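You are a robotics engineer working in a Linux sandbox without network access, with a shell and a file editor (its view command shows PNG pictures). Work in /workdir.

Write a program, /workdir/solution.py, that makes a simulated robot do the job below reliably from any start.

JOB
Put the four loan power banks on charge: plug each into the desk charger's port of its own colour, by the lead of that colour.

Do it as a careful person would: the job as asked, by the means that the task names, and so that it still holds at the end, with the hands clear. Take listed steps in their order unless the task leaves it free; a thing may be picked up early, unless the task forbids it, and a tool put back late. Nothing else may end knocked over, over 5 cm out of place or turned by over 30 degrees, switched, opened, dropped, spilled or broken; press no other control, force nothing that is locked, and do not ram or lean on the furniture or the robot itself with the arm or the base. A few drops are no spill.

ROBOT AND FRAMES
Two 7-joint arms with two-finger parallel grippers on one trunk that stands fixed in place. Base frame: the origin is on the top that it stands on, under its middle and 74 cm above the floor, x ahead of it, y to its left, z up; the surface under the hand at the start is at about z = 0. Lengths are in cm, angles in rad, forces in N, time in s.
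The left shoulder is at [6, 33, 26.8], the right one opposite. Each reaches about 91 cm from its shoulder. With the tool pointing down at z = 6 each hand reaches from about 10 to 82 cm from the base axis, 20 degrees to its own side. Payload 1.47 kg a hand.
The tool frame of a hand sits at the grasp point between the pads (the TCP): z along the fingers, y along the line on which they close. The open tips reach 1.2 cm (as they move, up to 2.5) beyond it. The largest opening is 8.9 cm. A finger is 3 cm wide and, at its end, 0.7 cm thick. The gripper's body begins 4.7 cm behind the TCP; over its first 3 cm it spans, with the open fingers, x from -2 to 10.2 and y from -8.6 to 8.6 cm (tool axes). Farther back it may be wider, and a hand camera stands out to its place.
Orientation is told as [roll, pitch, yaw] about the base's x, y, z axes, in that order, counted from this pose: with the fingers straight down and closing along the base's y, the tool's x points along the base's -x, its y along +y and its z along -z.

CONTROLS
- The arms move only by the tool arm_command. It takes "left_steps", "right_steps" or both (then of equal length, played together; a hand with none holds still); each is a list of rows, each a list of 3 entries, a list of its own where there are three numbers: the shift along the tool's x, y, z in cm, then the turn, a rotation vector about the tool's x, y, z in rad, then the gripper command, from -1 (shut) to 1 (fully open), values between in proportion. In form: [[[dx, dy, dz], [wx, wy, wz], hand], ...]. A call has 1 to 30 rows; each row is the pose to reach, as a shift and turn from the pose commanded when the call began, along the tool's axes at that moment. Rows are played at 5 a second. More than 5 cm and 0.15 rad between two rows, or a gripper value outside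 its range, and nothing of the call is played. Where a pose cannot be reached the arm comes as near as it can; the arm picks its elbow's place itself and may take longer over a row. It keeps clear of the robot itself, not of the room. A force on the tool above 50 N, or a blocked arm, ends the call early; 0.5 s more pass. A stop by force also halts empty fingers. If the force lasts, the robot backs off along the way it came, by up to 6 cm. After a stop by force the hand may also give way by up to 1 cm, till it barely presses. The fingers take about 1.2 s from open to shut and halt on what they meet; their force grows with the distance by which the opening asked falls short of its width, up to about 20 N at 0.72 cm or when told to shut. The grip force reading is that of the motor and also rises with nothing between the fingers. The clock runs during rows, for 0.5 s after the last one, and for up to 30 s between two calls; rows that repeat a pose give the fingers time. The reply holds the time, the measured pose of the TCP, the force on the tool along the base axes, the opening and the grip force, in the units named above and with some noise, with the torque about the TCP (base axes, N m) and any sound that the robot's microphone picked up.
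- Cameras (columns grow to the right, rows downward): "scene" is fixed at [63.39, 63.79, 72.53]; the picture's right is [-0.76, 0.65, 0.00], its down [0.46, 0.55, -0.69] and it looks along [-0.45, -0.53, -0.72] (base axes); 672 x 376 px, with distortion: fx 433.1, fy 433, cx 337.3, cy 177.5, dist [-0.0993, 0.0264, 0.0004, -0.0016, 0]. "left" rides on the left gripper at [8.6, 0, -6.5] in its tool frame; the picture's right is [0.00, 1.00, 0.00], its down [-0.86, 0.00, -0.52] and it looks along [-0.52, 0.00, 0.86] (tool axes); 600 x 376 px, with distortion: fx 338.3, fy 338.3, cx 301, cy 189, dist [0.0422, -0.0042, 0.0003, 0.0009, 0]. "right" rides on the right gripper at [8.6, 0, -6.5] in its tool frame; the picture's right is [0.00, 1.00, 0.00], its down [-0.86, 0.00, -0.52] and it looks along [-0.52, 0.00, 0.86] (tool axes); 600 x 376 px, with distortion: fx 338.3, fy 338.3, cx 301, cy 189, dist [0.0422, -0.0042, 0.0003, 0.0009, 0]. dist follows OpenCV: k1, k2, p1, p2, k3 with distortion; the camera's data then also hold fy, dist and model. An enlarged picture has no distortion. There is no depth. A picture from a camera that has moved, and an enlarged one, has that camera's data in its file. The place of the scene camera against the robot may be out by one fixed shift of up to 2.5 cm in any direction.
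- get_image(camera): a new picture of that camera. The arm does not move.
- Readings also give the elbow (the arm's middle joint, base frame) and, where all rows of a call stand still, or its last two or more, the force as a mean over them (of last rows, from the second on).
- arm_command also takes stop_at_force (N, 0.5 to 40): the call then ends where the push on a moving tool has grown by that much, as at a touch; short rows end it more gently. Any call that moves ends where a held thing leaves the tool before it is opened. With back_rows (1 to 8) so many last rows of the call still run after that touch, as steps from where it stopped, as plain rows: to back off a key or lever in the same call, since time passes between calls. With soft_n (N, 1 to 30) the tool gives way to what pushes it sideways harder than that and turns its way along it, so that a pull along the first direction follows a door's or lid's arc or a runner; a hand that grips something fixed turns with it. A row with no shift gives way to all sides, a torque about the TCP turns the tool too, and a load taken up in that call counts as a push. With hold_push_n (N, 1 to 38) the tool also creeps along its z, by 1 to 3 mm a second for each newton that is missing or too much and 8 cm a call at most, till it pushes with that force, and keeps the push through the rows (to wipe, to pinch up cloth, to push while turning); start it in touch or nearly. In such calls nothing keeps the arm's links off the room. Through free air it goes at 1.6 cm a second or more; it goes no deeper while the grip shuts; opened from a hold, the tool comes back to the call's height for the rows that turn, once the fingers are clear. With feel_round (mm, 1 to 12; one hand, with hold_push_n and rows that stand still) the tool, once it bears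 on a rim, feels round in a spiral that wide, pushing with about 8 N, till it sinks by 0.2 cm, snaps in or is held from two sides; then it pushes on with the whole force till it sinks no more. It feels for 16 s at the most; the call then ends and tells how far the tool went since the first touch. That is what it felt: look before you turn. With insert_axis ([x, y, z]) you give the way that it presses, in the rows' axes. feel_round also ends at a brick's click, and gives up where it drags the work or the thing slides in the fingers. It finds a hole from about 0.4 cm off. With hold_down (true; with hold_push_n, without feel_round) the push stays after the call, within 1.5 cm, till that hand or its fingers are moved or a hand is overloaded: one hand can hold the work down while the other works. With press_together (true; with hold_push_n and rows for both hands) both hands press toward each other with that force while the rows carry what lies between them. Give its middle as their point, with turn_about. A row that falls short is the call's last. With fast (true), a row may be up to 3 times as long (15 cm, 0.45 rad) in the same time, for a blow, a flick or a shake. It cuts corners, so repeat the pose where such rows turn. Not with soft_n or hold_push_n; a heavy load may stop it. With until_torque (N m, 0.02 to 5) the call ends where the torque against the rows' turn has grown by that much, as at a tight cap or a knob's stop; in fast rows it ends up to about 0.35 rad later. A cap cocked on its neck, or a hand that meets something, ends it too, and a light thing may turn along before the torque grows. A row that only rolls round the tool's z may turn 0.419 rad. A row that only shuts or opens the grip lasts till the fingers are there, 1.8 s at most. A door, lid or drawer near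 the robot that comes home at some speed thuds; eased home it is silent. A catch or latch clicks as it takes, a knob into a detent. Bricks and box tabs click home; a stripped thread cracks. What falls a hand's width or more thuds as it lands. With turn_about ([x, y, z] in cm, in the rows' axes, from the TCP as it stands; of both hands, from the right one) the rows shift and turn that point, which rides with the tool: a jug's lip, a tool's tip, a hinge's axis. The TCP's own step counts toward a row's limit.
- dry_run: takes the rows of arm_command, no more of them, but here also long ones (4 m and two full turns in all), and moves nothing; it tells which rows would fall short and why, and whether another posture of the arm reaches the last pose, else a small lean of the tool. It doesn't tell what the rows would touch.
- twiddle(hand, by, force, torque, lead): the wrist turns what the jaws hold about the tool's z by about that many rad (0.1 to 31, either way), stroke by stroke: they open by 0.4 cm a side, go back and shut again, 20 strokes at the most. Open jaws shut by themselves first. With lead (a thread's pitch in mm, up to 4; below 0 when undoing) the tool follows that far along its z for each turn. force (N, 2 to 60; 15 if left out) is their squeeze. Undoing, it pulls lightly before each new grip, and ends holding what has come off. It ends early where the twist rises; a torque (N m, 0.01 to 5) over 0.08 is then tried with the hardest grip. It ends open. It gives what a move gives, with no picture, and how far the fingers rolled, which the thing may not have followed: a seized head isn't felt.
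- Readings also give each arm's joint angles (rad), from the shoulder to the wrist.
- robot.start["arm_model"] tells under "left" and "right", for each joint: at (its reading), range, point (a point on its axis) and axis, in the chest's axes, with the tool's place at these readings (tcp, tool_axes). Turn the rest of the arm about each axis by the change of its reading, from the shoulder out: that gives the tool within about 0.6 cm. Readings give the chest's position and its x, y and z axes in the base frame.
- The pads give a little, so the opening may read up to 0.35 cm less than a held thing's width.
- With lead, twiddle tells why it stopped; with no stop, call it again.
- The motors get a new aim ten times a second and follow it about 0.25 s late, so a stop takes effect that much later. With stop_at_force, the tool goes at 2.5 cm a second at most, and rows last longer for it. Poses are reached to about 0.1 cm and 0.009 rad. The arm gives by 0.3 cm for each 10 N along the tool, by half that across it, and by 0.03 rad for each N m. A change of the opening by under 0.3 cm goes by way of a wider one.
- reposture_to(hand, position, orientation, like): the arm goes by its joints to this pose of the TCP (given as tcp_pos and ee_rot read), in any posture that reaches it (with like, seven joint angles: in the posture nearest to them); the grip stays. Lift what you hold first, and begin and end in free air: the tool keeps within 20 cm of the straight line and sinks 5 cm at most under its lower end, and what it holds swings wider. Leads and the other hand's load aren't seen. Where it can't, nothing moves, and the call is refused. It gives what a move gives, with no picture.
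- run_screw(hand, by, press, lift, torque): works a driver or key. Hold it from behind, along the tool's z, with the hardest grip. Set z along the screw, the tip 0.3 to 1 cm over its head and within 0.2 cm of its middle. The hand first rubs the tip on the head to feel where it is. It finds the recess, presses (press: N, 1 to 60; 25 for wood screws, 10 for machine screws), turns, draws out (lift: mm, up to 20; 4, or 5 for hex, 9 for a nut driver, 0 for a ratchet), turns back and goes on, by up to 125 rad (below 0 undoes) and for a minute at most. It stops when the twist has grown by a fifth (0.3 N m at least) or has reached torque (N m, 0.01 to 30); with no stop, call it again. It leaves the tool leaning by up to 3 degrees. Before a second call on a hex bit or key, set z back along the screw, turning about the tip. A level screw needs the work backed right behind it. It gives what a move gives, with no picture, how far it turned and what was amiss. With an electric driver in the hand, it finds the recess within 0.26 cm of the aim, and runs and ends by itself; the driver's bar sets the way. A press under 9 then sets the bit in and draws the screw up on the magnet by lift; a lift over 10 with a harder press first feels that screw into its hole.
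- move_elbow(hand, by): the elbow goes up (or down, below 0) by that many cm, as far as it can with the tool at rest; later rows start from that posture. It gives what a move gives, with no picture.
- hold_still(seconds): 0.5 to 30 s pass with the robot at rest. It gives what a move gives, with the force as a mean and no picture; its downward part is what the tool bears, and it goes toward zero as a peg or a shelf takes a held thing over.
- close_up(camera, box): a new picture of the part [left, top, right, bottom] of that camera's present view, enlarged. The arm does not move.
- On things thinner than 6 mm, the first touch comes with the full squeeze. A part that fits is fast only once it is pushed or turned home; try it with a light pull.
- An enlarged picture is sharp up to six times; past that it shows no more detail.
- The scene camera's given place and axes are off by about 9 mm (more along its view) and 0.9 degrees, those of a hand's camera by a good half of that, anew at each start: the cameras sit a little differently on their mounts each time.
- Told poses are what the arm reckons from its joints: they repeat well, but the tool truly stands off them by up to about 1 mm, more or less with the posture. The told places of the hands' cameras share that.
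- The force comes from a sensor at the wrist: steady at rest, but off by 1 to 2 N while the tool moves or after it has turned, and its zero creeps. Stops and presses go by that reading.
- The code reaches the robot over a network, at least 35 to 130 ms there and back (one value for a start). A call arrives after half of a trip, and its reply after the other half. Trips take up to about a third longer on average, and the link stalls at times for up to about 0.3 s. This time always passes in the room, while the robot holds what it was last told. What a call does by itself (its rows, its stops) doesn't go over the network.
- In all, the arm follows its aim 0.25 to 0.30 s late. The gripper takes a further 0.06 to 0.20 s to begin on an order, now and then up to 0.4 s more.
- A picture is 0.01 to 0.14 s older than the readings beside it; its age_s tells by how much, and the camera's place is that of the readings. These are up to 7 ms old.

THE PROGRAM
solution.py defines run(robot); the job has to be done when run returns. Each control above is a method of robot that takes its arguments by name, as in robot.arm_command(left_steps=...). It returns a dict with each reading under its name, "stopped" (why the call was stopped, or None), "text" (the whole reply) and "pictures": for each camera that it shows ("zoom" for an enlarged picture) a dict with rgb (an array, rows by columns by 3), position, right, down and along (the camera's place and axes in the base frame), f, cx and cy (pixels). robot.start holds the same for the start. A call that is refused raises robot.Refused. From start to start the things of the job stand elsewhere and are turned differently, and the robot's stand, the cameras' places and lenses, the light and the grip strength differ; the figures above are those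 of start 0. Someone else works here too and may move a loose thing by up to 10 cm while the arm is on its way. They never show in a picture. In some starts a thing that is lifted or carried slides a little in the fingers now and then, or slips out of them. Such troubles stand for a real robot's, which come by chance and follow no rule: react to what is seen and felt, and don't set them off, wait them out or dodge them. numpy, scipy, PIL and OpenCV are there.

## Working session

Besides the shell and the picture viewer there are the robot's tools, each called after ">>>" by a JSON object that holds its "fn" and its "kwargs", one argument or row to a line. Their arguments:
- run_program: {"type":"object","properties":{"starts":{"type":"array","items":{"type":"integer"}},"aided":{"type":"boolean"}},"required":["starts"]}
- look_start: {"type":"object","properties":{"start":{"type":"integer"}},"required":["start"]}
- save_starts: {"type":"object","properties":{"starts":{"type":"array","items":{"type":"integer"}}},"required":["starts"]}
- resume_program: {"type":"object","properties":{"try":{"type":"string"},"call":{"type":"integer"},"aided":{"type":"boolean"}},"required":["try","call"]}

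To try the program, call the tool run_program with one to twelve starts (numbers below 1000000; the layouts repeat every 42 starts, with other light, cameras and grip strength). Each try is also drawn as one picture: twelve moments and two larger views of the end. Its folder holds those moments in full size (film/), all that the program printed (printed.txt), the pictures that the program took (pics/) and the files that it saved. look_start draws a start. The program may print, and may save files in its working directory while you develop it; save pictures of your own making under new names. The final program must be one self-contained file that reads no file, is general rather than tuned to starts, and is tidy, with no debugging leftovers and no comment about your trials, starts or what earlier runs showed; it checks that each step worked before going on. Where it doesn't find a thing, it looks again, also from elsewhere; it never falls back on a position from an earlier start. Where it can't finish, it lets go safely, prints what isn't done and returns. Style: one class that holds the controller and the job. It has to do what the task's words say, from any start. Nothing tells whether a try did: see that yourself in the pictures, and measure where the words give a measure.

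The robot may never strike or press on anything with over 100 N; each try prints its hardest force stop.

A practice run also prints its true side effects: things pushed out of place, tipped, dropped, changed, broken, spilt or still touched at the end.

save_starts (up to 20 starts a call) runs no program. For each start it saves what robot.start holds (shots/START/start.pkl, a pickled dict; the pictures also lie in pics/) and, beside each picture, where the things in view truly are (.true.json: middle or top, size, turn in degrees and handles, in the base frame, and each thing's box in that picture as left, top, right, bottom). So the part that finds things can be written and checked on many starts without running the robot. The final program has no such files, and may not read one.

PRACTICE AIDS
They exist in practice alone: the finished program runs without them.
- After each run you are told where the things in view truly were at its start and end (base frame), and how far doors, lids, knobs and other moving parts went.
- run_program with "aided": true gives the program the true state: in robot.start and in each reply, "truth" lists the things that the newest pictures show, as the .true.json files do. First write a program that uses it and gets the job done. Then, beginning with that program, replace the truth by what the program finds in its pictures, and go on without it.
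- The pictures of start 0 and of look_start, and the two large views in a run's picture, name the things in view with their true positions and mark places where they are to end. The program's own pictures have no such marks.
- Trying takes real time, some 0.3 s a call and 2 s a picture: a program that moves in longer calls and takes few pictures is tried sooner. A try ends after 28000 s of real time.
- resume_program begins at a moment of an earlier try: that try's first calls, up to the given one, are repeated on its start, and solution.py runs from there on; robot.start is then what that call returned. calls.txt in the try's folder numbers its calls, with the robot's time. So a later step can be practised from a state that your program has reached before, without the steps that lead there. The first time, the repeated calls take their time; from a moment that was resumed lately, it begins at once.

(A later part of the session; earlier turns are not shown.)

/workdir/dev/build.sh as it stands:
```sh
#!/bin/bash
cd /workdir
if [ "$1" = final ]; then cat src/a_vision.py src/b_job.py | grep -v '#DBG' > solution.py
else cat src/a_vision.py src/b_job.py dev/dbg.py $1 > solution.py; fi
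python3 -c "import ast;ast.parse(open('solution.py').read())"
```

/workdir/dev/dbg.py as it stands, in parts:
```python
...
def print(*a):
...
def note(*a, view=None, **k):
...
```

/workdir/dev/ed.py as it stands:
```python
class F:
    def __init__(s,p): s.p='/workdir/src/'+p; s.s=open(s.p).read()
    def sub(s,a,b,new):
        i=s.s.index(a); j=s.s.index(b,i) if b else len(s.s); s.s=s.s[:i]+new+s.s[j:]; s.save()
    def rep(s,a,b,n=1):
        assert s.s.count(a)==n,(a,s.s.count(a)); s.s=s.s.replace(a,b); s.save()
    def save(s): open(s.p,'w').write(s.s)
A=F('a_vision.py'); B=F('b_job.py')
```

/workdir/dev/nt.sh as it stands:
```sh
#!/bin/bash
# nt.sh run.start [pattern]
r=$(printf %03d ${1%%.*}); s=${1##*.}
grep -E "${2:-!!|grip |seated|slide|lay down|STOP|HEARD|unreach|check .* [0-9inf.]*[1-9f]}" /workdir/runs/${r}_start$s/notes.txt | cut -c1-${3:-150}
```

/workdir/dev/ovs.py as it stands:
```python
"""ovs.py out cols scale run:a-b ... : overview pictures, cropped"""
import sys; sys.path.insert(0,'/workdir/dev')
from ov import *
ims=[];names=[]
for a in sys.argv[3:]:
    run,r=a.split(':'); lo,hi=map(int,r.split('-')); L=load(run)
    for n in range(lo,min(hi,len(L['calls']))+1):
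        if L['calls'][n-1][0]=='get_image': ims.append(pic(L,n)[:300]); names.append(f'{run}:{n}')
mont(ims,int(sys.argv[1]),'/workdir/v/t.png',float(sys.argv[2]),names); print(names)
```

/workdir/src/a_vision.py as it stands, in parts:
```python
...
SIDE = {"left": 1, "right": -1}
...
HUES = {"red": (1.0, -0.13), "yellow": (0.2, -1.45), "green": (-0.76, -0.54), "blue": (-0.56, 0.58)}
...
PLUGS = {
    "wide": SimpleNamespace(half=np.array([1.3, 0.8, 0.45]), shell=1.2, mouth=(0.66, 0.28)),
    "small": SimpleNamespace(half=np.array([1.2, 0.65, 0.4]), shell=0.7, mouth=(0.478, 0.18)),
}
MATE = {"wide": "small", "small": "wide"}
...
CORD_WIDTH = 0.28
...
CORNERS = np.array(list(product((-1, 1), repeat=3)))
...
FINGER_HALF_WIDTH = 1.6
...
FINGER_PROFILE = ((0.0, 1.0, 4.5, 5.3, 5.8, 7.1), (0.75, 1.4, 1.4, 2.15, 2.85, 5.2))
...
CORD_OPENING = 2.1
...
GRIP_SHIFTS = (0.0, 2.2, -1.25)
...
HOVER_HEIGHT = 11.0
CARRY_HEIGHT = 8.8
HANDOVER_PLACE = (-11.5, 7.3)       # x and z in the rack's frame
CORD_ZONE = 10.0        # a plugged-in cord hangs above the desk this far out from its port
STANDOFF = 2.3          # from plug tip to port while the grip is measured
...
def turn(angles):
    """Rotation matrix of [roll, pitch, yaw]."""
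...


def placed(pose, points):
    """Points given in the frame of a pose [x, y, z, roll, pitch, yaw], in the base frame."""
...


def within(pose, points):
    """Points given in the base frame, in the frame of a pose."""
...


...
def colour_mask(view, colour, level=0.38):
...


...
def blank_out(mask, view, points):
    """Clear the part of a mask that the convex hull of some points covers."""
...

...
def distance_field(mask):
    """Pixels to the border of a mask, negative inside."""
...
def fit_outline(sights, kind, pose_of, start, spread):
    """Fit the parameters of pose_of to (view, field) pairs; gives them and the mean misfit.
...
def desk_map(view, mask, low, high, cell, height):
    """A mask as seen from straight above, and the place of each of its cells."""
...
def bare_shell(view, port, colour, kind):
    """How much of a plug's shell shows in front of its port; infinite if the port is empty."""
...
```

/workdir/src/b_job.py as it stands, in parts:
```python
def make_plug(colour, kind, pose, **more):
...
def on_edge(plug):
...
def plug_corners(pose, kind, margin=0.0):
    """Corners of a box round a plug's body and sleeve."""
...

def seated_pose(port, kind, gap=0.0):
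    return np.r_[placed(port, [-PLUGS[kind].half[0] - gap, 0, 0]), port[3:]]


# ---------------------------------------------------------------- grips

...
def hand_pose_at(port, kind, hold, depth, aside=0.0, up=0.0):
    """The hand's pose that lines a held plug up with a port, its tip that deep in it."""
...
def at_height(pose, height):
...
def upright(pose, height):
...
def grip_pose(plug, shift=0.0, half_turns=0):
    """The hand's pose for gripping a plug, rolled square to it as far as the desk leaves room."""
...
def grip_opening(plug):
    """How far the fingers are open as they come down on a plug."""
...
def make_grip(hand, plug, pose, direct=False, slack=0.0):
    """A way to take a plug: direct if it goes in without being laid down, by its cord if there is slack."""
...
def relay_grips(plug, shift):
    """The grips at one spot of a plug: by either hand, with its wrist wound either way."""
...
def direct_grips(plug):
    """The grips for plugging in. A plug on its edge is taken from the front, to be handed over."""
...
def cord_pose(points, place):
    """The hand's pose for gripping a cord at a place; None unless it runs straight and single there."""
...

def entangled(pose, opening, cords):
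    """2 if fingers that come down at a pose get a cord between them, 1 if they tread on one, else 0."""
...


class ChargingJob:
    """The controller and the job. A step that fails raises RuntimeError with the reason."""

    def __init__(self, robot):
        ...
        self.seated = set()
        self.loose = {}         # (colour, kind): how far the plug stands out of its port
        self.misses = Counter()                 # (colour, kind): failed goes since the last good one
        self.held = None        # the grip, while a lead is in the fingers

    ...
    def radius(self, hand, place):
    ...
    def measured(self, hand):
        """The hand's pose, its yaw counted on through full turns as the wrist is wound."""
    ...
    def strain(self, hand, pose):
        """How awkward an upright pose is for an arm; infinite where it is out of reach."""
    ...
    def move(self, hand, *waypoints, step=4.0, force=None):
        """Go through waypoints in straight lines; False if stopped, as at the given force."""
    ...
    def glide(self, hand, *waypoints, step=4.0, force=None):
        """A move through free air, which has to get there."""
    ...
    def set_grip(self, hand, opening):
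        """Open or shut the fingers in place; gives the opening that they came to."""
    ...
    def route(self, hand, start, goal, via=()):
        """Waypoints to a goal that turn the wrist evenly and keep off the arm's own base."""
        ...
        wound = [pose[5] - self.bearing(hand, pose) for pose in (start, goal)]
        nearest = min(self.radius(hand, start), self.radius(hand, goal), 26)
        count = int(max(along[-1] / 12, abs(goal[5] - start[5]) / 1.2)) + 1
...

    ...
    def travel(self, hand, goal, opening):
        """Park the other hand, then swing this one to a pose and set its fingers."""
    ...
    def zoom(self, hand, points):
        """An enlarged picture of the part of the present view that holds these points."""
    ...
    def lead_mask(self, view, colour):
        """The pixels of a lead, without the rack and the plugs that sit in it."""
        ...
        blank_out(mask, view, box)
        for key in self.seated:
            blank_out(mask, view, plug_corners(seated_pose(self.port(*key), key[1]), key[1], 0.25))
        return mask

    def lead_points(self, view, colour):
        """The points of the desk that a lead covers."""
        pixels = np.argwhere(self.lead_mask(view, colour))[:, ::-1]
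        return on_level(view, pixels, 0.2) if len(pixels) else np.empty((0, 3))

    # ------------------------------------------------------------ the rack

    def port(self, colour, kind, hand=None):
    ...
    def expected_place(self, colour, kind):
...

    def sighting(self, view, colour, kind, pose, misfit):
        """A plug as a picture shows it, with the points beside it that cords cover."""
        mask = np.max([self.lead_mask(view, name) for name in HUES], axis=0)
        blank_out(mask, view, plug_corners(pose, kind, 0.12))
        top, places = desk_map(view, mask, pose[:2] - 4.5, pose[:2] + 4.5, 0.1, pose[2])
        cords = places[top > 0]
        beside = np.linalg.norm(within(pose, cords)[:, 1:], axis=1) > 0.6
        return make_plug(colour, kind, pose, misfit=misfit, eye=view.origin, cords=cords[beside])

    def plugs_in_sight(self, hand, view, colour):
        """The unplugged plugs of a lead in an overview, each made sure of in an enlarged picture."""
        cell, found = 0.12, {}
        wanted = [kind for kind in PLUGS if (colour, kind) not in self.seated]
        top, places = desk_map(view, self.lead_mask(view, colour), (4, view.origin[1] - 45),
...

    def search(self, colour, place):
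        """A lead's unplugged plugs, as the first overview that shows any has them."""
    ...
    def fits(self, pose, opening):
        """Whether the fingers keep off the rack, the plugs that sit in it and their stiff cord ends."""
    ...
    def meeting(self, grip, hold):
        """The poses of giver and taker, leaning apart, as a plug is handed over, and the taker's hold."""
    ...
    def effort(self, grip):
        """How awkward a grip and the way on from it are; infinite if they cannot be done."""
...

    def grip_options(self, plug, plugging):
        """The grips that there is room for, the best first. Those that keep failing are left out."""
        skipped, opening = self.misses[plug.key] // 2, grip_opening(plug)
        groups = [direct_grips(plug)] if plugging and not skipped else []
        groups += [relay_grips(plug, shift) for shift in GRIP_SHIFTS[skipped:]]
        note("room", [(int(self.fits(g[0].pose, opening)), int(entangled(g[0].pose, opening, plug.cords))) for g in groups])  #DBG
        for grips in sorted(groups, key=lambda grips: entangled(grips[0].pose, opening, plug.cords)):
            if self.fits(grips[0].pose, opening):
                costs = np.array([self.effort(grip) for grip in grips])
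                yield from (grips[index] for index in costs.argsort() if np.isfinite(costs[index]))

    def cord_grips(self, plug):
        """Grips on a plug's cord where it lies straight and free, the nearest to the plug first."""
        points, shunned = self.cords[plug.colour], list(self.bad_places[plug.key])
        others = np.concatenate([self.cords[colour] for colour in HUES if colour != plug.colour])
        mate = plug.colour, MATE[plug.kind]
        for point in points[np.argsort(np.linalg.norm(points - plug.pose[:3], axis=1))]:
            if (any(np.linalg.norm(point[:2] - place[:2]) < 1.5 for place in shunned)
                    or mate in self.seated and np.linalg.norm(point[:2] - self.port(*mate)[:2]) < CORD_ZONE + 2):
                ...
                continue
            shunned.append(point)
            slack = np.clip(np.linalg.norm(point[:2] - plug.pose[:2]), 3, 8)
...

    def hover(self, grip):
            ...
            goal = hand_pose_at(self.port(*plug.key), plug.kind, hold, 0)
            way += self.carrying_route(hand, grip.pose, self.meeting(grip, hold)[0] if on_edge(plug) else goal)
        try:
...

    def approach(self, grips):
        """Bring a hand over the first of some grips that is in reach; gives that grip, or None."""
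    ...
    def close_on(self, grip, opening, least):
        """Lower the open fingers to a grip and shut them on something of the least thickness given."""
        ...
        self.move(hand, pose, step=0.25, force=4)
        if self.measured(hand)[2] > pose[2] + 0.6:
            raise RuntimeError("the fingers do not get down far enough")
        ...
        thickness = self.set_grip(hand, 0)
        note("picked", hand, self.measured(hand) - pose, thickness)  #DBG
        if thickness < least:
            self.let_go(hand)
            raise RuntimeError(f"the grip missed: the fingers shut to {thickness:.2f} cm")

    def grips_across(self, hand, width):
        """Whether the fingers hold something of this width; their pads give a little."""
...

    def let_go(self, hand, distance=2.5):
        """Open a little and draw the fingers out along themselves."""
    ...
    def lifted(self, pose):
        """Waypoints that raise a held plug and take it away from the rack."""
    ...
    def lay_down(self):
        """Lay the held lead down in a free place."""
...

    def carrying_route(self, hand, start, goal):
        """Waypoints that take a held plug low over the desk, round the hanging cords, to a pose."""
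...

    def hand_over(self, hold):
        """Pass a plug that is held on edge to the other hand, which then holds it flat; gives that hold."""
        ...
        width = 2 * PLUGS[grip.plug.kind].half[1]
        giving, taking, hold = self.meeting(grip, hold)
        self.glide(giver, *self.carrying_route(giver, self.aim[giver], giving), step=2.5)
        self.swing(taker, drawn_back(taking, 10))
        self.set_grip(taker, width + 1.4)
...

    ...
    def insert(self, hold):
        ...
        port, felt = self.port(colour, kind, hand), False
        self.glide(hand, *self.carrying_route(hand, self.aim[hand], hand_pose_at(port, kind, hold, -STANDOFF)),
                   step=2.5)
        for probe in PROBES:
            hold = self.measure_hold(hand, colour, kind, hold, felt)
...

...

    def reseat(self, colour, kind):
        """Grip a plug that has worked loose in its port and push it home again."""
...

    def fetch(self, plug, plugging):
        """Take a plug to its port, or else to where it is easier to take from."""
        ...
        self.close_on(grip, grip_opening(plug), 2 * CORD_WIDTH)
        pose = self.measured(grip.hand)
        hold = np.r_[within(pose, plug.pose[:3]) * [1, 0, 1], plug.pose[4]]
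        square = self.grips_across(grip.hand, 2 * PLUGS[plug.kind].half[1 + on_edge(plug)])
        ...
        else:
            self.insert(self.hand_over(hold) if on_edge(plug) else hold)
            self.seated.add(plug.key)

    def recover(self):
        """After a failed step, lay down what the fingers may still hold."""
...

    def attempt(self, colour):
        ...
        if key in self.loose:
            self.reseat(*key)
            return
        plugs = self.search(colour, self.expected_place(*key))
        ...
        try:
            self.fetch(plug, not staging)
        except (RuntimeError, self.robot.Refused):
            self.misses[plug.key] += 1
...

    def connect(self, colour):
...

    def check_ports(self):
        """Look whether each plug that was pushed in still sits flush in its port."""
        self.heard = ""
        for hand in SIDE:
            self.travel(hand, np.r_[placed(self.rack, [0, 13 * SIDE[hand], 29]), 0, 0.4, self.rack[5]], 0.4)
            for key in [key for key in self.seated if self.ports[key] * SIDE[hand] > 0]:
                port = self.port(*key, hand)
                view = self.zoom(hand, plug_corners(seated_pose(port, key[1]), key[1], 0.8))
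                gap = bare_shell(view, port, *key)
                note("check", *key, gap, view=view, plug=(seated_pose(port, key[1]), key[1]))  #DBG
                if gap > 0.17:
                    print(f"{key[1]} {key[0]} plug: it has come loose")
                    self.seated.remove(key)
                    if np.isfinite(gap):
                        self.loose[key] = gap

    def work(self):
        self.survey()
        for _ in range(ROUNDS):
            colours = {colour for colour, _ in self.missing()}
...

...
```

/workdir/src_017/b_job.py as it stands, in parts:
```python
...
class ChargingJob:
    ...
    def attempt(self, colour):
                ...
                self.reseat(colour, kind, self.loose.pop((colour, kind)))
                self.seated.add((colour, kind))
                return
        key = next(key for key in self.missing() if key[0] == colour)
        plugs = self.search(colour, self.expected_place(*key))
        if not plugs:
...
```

```bash
cd /workdir && dev/nt.sh 19.22 'hover yellow|lay down' 120 | awk 'NR<14' | uniq -f2 | cut -c1-100; python3 dev/ovs.py 3 0.8 19.22:100-225 
```

```text
[113 118s] hover yellow small right [33.553 -3.917  2.62   0.     0.    -1.213] 0.85 True 0.0
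[124 125s] hover yellow small right [33.645 -4.006  2.62   0.     0.    -1.221] 0.85 True 0.0
[142 158s] hover yellow wide left [33.231  1.933  2.65   0.     0.     4.119] -1.45 False 0.0
[153 165s] hover yellow wide left [33.27   1.896  2.646  0.     0.     4.122] -1.45 False 0.0
[159 176s] lay down 1.13 [29.5   -1.104  0.45   0.     0.     4.122] [0. 0. 0. 0. 0. 0.]
[169 202s] hover yellow wide left [30.521  0.215  2.65   0.     0.     4.035] -1.45 False 0.0
[180 208s] hover yellow wide left [29.976  0.459  3.16   0.3    0.     3.992] -1.45 False 0.0
[186 219s] lay down 1.103 [27.1   -2.541  0.45   0.     0.     3.992] [0. 0. 0. 0. 0. 0.]
[196 243s] hover yellow wide left [29.673  1.078  2.65   0.     0.     3.618] -1.45 False 0.0
[207 250s] hover yellow wide left [29.622  1.054  2.878  0.     0.     3.552] -1.45 False 0.0
[213 261s] lay down 1.311 [24.7    1.054  0.45   0.     0.     3.552] [0. 0. 0. 0. 0. 0.]
[223 285s] hover yellow wide left [25.988  1.609  2.65   0.     0.     3.581] -1.45 False 0.0
[234 292s] hover yellow wide left [25.976  1.622  2.68   0.     0.     3.579] -1.45 False 0.0
['19.22:110', '19.22:139', '19.22:166', '19.22:193', '19.22:220']
```

View /workdir/v/t.png

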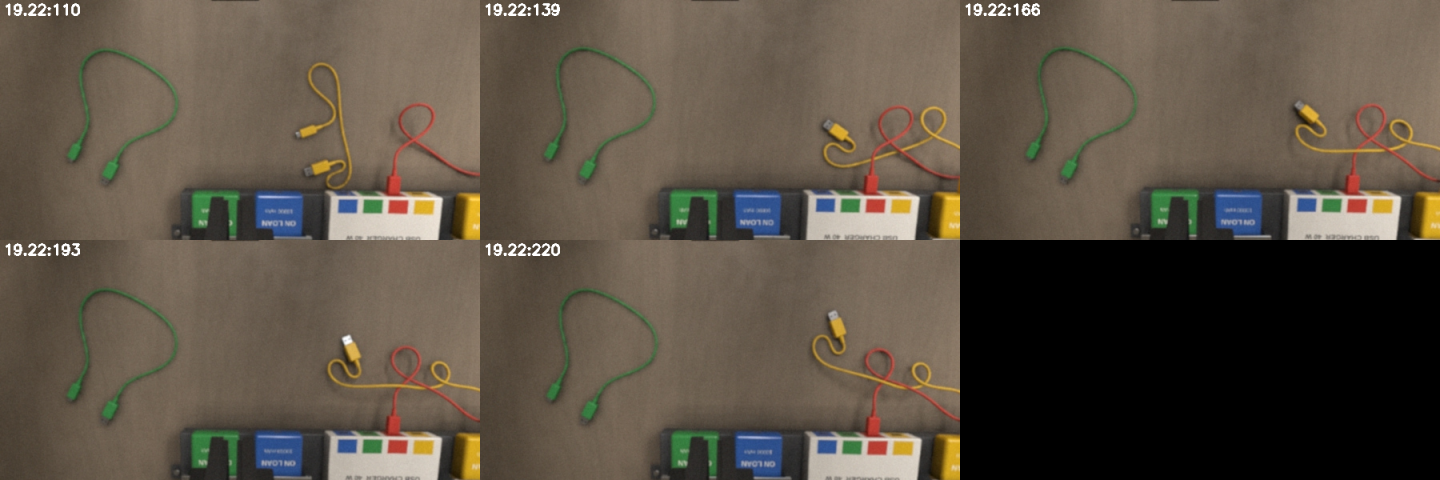

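```bash
cd /workdir && PYTHONPATH=dev python3 - <<'E'
from ed import *
B.sub("    def sighting(","    def plugs_in_sight(",'''    def sighting(self, view, colour, kind, pose, misfit):
        """A plug as a picture shows it, with the points beside it that each cord covers."""
        cords = {}
        for name in HUES:
            mask = self.lead_mask(view, name)
            if name == colour:
                blank_out(mask, view, plug_corners(pose, kind, 0.12))
                blank_out(mask, view, placed(pose, CORNERS * [4, 0.6, 0.6] - [4, 0, 0]))
            top, places = desk_map(view, mask, pose[:2] - 4.5, pose[:2] + 4.5, 0.1, pose[2])
            cords[name] = places[top > 0]
        return make_plug(colour, kind, pose, misfit=misfit, eye=view.origin, cords=cords)

''')
B.sub("def entangled(","class ChargingJob",'''def entanglement(pose, opening, cords, colour):
    """How fingers that come down at a pose meet the other cords, and how that of one colour.

    Each is 2 if they get it between them, 1 if they tread on it, and else 0.
    """
    levels = {}
    for name, points in cords.items():
        x, y, _ = np.abs(within(upright(pose, 0), points)).T
        levels[name] = sum(np.count_nonzero((x < FINGER_HALF_WIDTH) & (y < opening / 2 + margin)) > 5
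                           for margin in (0.15, FINGER_PROFILE[1][0]))
    own = levels.pop(colour)
    return max(levels.values()), own


''')
B.sub("    def grip_options(","    def cord_grips(",'''    def grip_options(self, plug, plugging):
        """The grips that there is room for, the best first.

        Those that keep failing are left out. Cords in the way count for less after a few goes.
        """
        skipped, goes, opening = self.misses[plug.key] // 2, self.goes[plug.key], grip_opening(plug)
        groups = [direct_grips(plug)] if plugging and not skipped else []
        ranked = []
        for grips in groups + [relay_grips(plug, shift) for shift in GRIP_SHIFTS[skipped:]]:
            others, own = entanglement(grips[0].pose, opening, plug.cords, plug.colour)
            if self.fits(grips[0].pose, opening) and (others < 2 or goes % 3 == 0):
                ranked.append((2 * max(0, others - goes // 3) + max(0, own - goes // 2), grips))
        note("room", [(int(self.fits(g[0].pose, opening)), *map(int, entanglement(g[0].pose, opening, plug.cords, plug.colour))) for g in groups + [relay_grips(plug, shift) for shift in GRIP_SHIFTS]])  #DBG
        for _, grips in sorted(ranked, key=itemgetter(0)):
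            costs = np.array([self.effort(grip) for grip in grips])
            yield from (grips[index] for index in costs.argsort() if np.isfinite(costs[index]))

''')
B.rep('''        others = np.concatenate([self.cords[colour] for colour in HUES if colour != plug.colour])
''','')
B.sub("        mate = plug.colour, MATE[plug.kind]\n        for point","            shunned.append(point)",'''        for key in self.seated:
            points = points[np.linalg.norm(points[:, :2] - self.port(*key)[:2], axis=1) > CORD_ZONE]
        for point in points[np.argsort(np.linalg.norm(points - plug.pose[:3], axis=1))]:
            if any(np.linalg.norm(point[:2] - place[:2]) < 1.5 for place in shunned):
                continue
            pose = cord_pose(points, point)
            if pose is None or not self.fits(pose, CORD_OPENING + 1):
                continue
            if entanglement(pose, CORD_OPENING, self.cords, plug.colour)[0]:
                continue
''')
B.rep('''        self.misses = Counter()  ''','''        self.goes = Counter()                   # (colour, kind): how often the plug was gone for
        self.misses = Counter()  ''')
B.rep('''        try:
            self.fetch(plug, not staging)''','''        self.goes[plug.key] += 1
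        try:
            self.fetch(plug, not staging)''')
B.sub("        if self.measured(hand)[2] > pose[2] + 0.6:","        note(\"picked\"",'''        short = self.measured(hand)[2] - pose[2]
        if short > 0.6:
            raise RuntimeError("the fingers do not get down far enough")
        self.held = grip
        thickness = self.set_grip(hand, 0)
        if short > 0.12 and thickness > least:
            # A finger stood on something. Closer to the plug it may get past.
            note("second bite", short, thickness)  #DBG
            self.set_grip(hand, thickness + 0.4)
            self.move(hand, pose, step=0.1, force=3)
            thickness = self.set_grip(hand, 0)
''')
B.sub("        pose = self.measured(grip.hand)\n        hold =","    def recover(",'''        hold = np.r_[within(self.measured(grip.hand), plug.pose[:3]) * [1, 0, 1], plug.pose[4]]
        square = self.grips_across(grip.hand, 2 * PLUGS[plug.kind].half[1 + on_edge(plug)])
        if not square:
            self.bad_places[plug.key].append(plug.pose)
        if square and grip.direct:
            self.insert(self.hand_over(hold) if on_edge(plug) else hold)
            self.seated.add(plug.key)
        else:
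            self.lay_down()

''')
B.sub("    def carrying_route(","    def hand_over(",'''    def carrying_route(self, grip, start, goal):
        """Waypoints that take a held plug low over the desk, round the hanging cords, to a pose."""
        up, back = self.lifted(start)
        (x, first, _), (_, last, _) = within(self.rack, [back[:3], goal[:3]])
        bend, via = 0.7 * first + 0.3 * last, []
        if abs(last - first) > 22:
            via = [(min(x, -16), bend), (-14, last)]
            towing = (grip.plug.colour, MATE[grip.plug.kind]) not in self.seated
            if towing and any(min(first, last) < self.ports[key] < max(first, last) for key in self.seated):
                # A wide berth, a little past the port, leaves the trailing plug clear of the cords.
                end = np.clip(goal[1] + 12 * np.sign(last - first), -18, 18) - self.rack[1]
                via = [(TOWING_LANE, bend), (TOWING_LANE, end)]
        via = [placed(self.rack, [*corner, 0])[:2] for corner in via]
        return [up, *self.route(grip.hand, back, upright(goal, CARRY_HEIGHT), via), goal]

''')
B.rep("self.carrying_route(hand, grip.pose, self.meeting(grip, hold)[0] if on_edge(plug) else goal)","self.carrying_route(grip, grip.pose, self.meeting(grip, hold)[0] if on_edge(plug) else goal)")
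B.rep("self.carrying_route(giver, self.aim[giver], giving)","self.carrying_route(grip, self.aim[giver], giving)")
B.rep('''        self.glide(hand, *self.carrying_route(hand, self.aim[hand], hand_pose_at(port, kind, hold, -STANDOFF)),
                   step=2.5)
''','''        route = self.carrying_route(self.held, self.aim[hand], hand_pose_at(port, kind, hold, -STANDOFF))
        self.glide(hand, *route, step=2.5)
''')
B.rep("self.radius(hand, goal), 26)","self.radius(hand, goal), 24)")
B.sub("    def reseat(","    def fetch(",'''    def reseat(self, key):
        """Pull out a plug that sits loose or askew in its port, and plug it in anew."""
        plug = make_plug(*key, self.loose.pop(key))
        hand = "left" if self.ports[key] > 0 else "right"
        grip = make_grip(hand, plug, grip_pose(plug))
        self.travel(hand, at_height(grip.pose, HOVER_HEIGHT), 3.0)
        self.close_on(grip, grip_opening(plug) - 0.35, 2 * CORD_WIDTH)
        hold = self.hold_on(plug)
        for depth in (PLUGS[plug.kind].shell - 0.4, -STANDOFF):
            self.glide(hand, hand_pose_at(self.port(*key, hand), plug.kind, hold, depth), step=0.3)
        self.insert(hold)

''')
B.rep('''        hold = np.r_[within(self.measured(grip.hand), plug.pose[:3]) * [1, 0, 1], plug.pose[4]]
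        square''','''        square''')
B.rep('''            self.insert(self.hand_over(hold) if on_edge(plug) else hold)
            self.seated.add(plug.key)
''','''            hold = self.hand_over() if on_edge(plug) else self.fresh_hold()
            self.carry(hand_pose_at(self.port(*plug.key, self.held.hand), plug.kind, hold, -STANDOFF))
            self.insert(hold)
''')
B.rep("hold = self.hold_on(plug)","hold = self.fresh_hold()")
B.rep('''        route = self.carrying_route(self.held, self.aim[hand], hand_pose_at(port, kind, hold, -STANDOFF))
        self.glide(hand, *route, step=2.5)
''','')
B.rep('''                self.let_go(hand)
                return
            # Where''','''                self.seated.add((colour, kind))
                self.let_go(hand)
                return
            # Where''')
B.rep('''    def grips_across(''','''    def fresh_hold(self):
        """Place (hand frame) and pitch of the plug that the fingers have just shut on."""
        pose = self.held.plug.pose
        return np.r_[within(self.measured(self.held.hand), pose[:3]) * [1, 0, 1], pose[4]]

    def grips_across(''')
B.rep('''    def hand_over(self, hold):''','''    def carry(self, goal):
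        hand = self.held.hand
        self.glide(hand, *self.carrying_route(self.held, self.aim[hand], goal), step=2.5)

    def hand_over(self):''')
B.rep('''        giving, taking, hold = self.meeting(grip, hold)
        self.glide(giver, *self.carrying_route(grip, self.aim[giver], giving), step=2.5)
''','''        giving, taking, hold = self.meeting(grip, self.fresh_hold())
        self.carry(giving)
''')
B.rep("            self.reseat(*key)\n","            self.reseat(key)\n")
B.rep("# (colour, kind): how far the plug stands out of its port","# (colour, kind): pose of a plug that is not home in its port")
B.sub("    def check_ports(","    def work(",'''    def check_ports(self):
        """Look from two sides whether each plug that was pushed in still sits flush and straight."""
        self.heard = ""
        for hand, side in SIDE.items():
            views = {key: [] for key in self.seated if self.ports[key] * side > 0}
            for aside in (3, 24) if views else ():
                self.travel(hand, np.r_[placed(self.rack, [1, aside * side, 25]), 0, 0.4, 0.25 * side], 0.4)
                for (colour, kind), seen in views.items():
                    home = seated_pose(self.port(colour, kind, hand), kind)
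                    seen.append(self.zoom(hand, plug_corners(home, kind, 1.0)))
            for key, seen in views.items():
                pose, home = judge_seat(seen, self.port(*key, hand), *key)
                if not home:
                    print(f"{key[1]} {key[0]} plug: it has come loose")
                    self.seated.remove(key)
                    if pose is not None:
                        self.loose[key] = pose

''')
B.sub("def seated_pose(","# ---------------------------------------------------------------- grips",'''def seated_pose(port, kind):
    return np.r_[placed(port, [-PLUGS[kind].half[0], 0, 0]), port[3:]]


def judge_seat(views, port, colour, kind):
    """The pose of the plug in a port, or None if there is none, and whether it is home."""
    half, sights = PLUGS[kind].half, []
    for view in views:
        mask = colour_mask(view, colour)
        blank_out(mask, view, placed(port, CORNERS * [2, 5, 0] + [2, 0, half[2]]))
        sights.append((view, distance_field(mask)))

    def pose_of(x):
        angles = port[3:] + [0, *x[3:]]
        return np.r_[placed(port, x[:3]) - turn(angles) @ [half[0], 0, 0], angles]

    x, misfit = min((fit_outline(sights, kind, pose_of, [-gap, 0, 0, 0, 0], [0.5, 0.1, 0.1, 0.2, 0.2])
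                     for gap in (0, 0.5)), key=itemgetter(1))
    gap = min(bare_shell(view, port, colour, kind) for view in views)
    for view in views:  #DBG
        note("check", colour, kind, gap, x, misfit, view=view, plug=(pose_of(x), kind), data=port)  #DBG
    if misfit > 0.08:
        # Other cords hide too much of its outline.
        return (pose_of([-gap, 0, 0, 0, 0]) if np.isfinite(gap) else None), gap < 0.17
    return pose_of(x), x[0] > -0.22 and np.abs(x[3:]).max() < 0.075


''')
A.rep("CORD_ZONE = 10.0 ","TOWING_LANE = -23.5     # x in the rack's frame\nCORD_ZONE = 10.0 ")
E
cat > dev/x3.py <<'E'
def tweak(job):
    """stand plugs on edge, then run normally; at the end knock plugs askew"""
    global on_edge
    survey=job.survey
    def stand(colour,kind):
        global on_edge
        plug=[p for p in job.search(colour,job.expected_place(colour,kind)) if p.kind==kind][0]
        real=on_edge; gp=globals()['grip_pose']
        def gp2(p,*a):
            global on_edge
            t=on_edge; on_edge=real
            try: return gp(p,*a)
            finally: on_edge=t
        globals()['grip_pose']=gp2; on_edge=lambda p:True
        grip=job.approach(sorted(direct_grips(plug),key=lambda g: job.strain(g.hand,g.pose)+job.radius(g.hand,g.pose)/100))
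        job.close_on(grip,grip_opening(plug)+0.4,0.5)
        h=PLUGS[kind].half; h[1],h[2]=h[2],h[1]
        try: job.hand_over()
        finally: h[1],h[2]=h[2],h[1]; on_edge=real; globals()['grip_pose']=gp
        job.lay_down()
    def work():
        survey()
        for colour,kind in (('red','small'),('yellow','wide')):
            try: stand(colour,kind)
            except Exception as e: print('stand failed',repr(e)); job.recover()
            job.connect(colour)
        for key,dy in ((('red','small'),-1),(('yellow','wide'),-1)):
            if key not in job.seated: continue
            p=job.port(*key); h=PLUGS[key[1]].half
            g=np.r_[placed(p,[-3.4,-dy*(h[1]+1.4),2.3]),0,0,np.pi/8*0]
            job.travel('left',at_height(g,11),0.0); job.move('left',g,step=1,force=5)
            job.move('left',g+[0,dy*1.3,0,0,0,0],step=0.15,force=14); note('pushed',job.reading['left_force'])
            job.move('left',g,at_height(g,16))
        job.check_ports()
        for c in ('red','yellow'): job.connect(c)
        job.check_ports()
    job.work=work
E
dev/build.sh dev/x3.py
```

```text
(no output)
```

>>> {"fn": "run_program", "kwargs": {
  "starts": [6,12],
  "aided": true
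}}

```text
start 6: the program ran to its end; ended at 395 s after 295 calls; force stops 0; side effects: none; picture: runs/020_start6/film.png
truly, at the start (base frame, cm): blue charging lead middle [27.4, 49.9, 0.2]; wide blue plug middle [39.4, 49.5, 0.5], turned -107.0 degrees; small blue plug middle [37.5, 43.8, 0.4], turned -107.0 degrees; red charging lead middle [18.3, 4.7, 0.2]; wide red plug middle [21.1, 16.3, 0.5], turned -28.0 degrees; small red plug middle [26.3, 13.3, 0.4], turned -28.0 degrees; yellow charging lead middle [33.9, -0.9, 0.2]; wide yellow plug middle [29.5, -12.0, 0.5], turned 144.0 degrees; small yellow plug middle [24.8, -8.3, 0.4], turned 144.0 degrees; green charging lead middle [22.3, -33.0, 0.2]; wide green plug middle [34.3, -33.8, 0.5], turned -108.0 degrees; small green plug middle [32.2, -39.4, 0.4], turned -108.0 degrees
truly, at the end (base frame, cm): blue charging lead middle [27.4, 49.9, 0.2]; wide blue plug middle [39.4, 49.5, 0.5], turned -107.0 degrees; small blue plug middle [37.5, 43.8, 0.4], turned -107.0 degrees; red charging lead middle [34.4, 14.7, 2.7]; wide red plug middle [41.8, 6.7, 4.2], turned -90.0 degrees; small red plug middle [41.6, 28.5, 4.2], turned -90.0 degrees; yellow charging lead middle [32.6, 13.0, 2.5]; wide yellow plug middle [41.8, 10.0, 4.2], turned -87.0 degrees; small yellow plug middle [41.6, 19.5, 4.2], turned -90.0 degrees; green charging lead middle [22.3, -33.0, 0.2]; wide green plug middle [34.3, -33.8, 0.5], turned -108.0 degrees; small green plug middle [32.2, -39.4, 0.4], turned -108.0 degrees
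not done: the wide green plug is not in its port
not done: the small green plug is not in its port
not done: the wide blue plug is not in its port
not done: the small blue plug is not in its port
seated 4 real 586 cpu 12

start 12: the program ran to its end; ended at 539 s after 397 calls; force stops 0; side effects: none; picture: runs/020_start12/film.png
truly, at the start (base frame, cm): blue charging lead middle [36.6, 41.2, 0.2]; wide blue plug middle [46.5, 47.9, 0.5], turned -70.0 degrees; small blue plug middle [48.4, 42.2, 0.4], turned -70.0 degrees; red charging lead middle [31.9, 6.2, 0.3]; wide red plug middle [22.8, 14.0, 0.5], turned 35.0 degrees; small red plug middle [27.8, 17.3, 0.4], turned 35.0 degrees; yellow charging lead middle [35.0, -2.5, 0.3]; wide yellow plug middle [30.4, -13.5, 0.5], turned 143.0 degrees; small yellow plug middle [25.7, -9.8, 0.4], turned 143.0 degrees; green charging lead middle [30.0, -47.6, 0.2]; wide green plug middle [40.0, -41.0, 0.5], turned -71.0 degrees; small green plug middle [41.7, -46.7, 0.4], turned -71.0 degrees
truly, at the end (base frame, cm): blue charging lead middle [36.6, 41.2, 0.2]; wide blue plug middle [46.5, 47.9, 0.5], turned -70.0 degrees; small blue plug middle [48.4, 42.2, 0.4], turned -70.0 degrees; red charging lead middle [38.2, 10.9, 2.8]; wide red plug middle [41.8, 1.7, 4.2], turned 90.0 degrees; small red plug middle [41.6, 23.5, 4.2], turned 90.0 degrees; yellow charging lead middle [35.7, 8.3, 2.4]; wide yellow plug middle [41.8, 5.0, 4.2], turned 94.0 degrees; small yellow plug middle [41.6, 14.5, 4.2], turned -90.0 degrees; green charging lead middle [30.0, -47.6, 0.2]; wide green plug middle [40.0, -41.0, 0.5], turned -71.0 degrees; small green plug middle [41.7, -46.7, 0.4], turned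 -71.0 degrees
not done: the wide green plug is not in its port
not done: the small green plug is not in its port
not done: the wide blue plug is not in its port
not done: the small blue plug is not in its port
seated 4 real 947 cpu 17
```

```bash
cd /workdir && python3 dev/story.py 20 && wc -l src/*.py && dev/nt.sh 20.6 'check|taker|hand over|pushed' | head -60
```

```text
020_start12 539s: 71:rs L x2.1 o1.28 HAND0.8 LAY | 105:rs L x0.8 lean-0.21 r-0.46 z0.7 o1.28 IN | rw | 158:yw R x2.0 o1.6 HAND0.92 LAY | ys | 217:yw L x0.8 lean-0.28 r1.04 z0.8 o0.92 LAY | 252:yw L x0.8 lean-0.28 r1.14 z0.8 o0.92 LAY | 279:yw L x0.8 lean-0.25 r1.16 z0.8 o0.92 LAY | 306:yw L x0.8 lean-0.28 r1.21 z0.9 o0.88 LAY | 347:yw L x2.0 lean0.27 r1.19 z0.8 o0.92 HAND1.6 IN | 371: <small red plug: it has come loose> | 378:yw L x2.0 lean0.27 o1.28 <RD pop> | 383:yw L x2.0 lean0.27 IN | 397: <not done: the wide green plug is not in its port> | 397: <not done: the small green plug is not in its port> | 397: <not done: the wide blue plug is not in its port> | 397: <not done: the small blue plug is not in its port>
/020_start6 395s: 72:rs L x2.1 o1.29 HAND0.8 LAY | rs | 130:rw L x-1.4 o1.61 LAY | rw | 185:yw R x2.0 o1.61 HAND0.91 LAY | ys | yw | 269: <small red plug: it has come loose> | 276:yw R x0.8 o1.29 <RD pop> | rs | 295: <not done: the wide green plug is not in its port> | 295: <not done: the small green plug is not in its port> | 295: <not done: the wide blue plug is not in its port> | 295: <not done: the small blue plug is not in its port>
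  537 src/a_vision.py
  971 src/b_job.py
 1508 total
[64 70s] taker True [-0.034  0.011  0.063] None
[66 72s] hand over left [ 1.364  0.    -2.2    0.   ] 0.8 [0.1, -0.6, -0.3]
[177 242s] taker True [0.047 0.036 0.012] None
[179 244s] hand over right [ 1.49  0.   -2.2   0.  ] 0.91 [0.2, 0.8, 0.0]
[252 349s] pushed [-1.4, 3.9, -0.3]
[257 359s] pushed [-1.4, 4.6, 1.0]
[269 366s] check yellow small 0.0 [ 0.037  0.007  0.024 -0.008  0.001] 0.027
[269 366s] check yellow small 0.0 [ 0.037  0.007  0.024 -0.008  0.001] 0.027
[269 366s] check red small 0.0 [ 0.021 -0.028 -0.004 -0.007  0.101] 0.015
[269 366s] check red small 0.0 [ 0.021 -0.028 -0.004 -0.007  0.101] 0.015
[269 366s] check yellow wide 0.0 [ 0.021 -0.008  0.057 -0.022  0.054] 0.015
[269 366s] check yellow wide 0.0 [ 0.021 -0.008  0.057 -0.022  0.054] 0.015
[269 366s] check red wide 0.0 [ 0.045  0.048  0.023 -0.007  0.   ] 0.015
[269 366s] check red wide 0.0 [ 0.045  0.048  0.023 -0.007  0.   ] 0.015
[294 393s] check yellow small 0.0 [ 0.036 -0.002  0.009 -0.017  0.001] 0.029
[294 393s] check yellow small 0.0 [ 0.036 -0.002  0.009 -0.017  0.001] 0.029
[294 393s] check red small 0.0 [ 0.036 -0.016 -0.03   0.009  0.001] 0.021
[294 393s] check red small 0.0 [ 0.036 -0.016 -0.03   0.009  0.001] 0.021
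[294 393s] check yellow wide 0.0 [ 0.034 -0.016  0.006 -0.026  0.052] 0.015
[294 393s] check yellow wide 0.0 [ 0.034 -0.016  0.006 -0.026  0.052] 0.015
[294 393s] check red wide 0.0 [ 0.049  0.03  -0.008 -0.011  0.002] 0.017
[294 393s] check red wide 0.0 [ 0.049  0.03  -0.008 -0.011  0.002] 0.017
```

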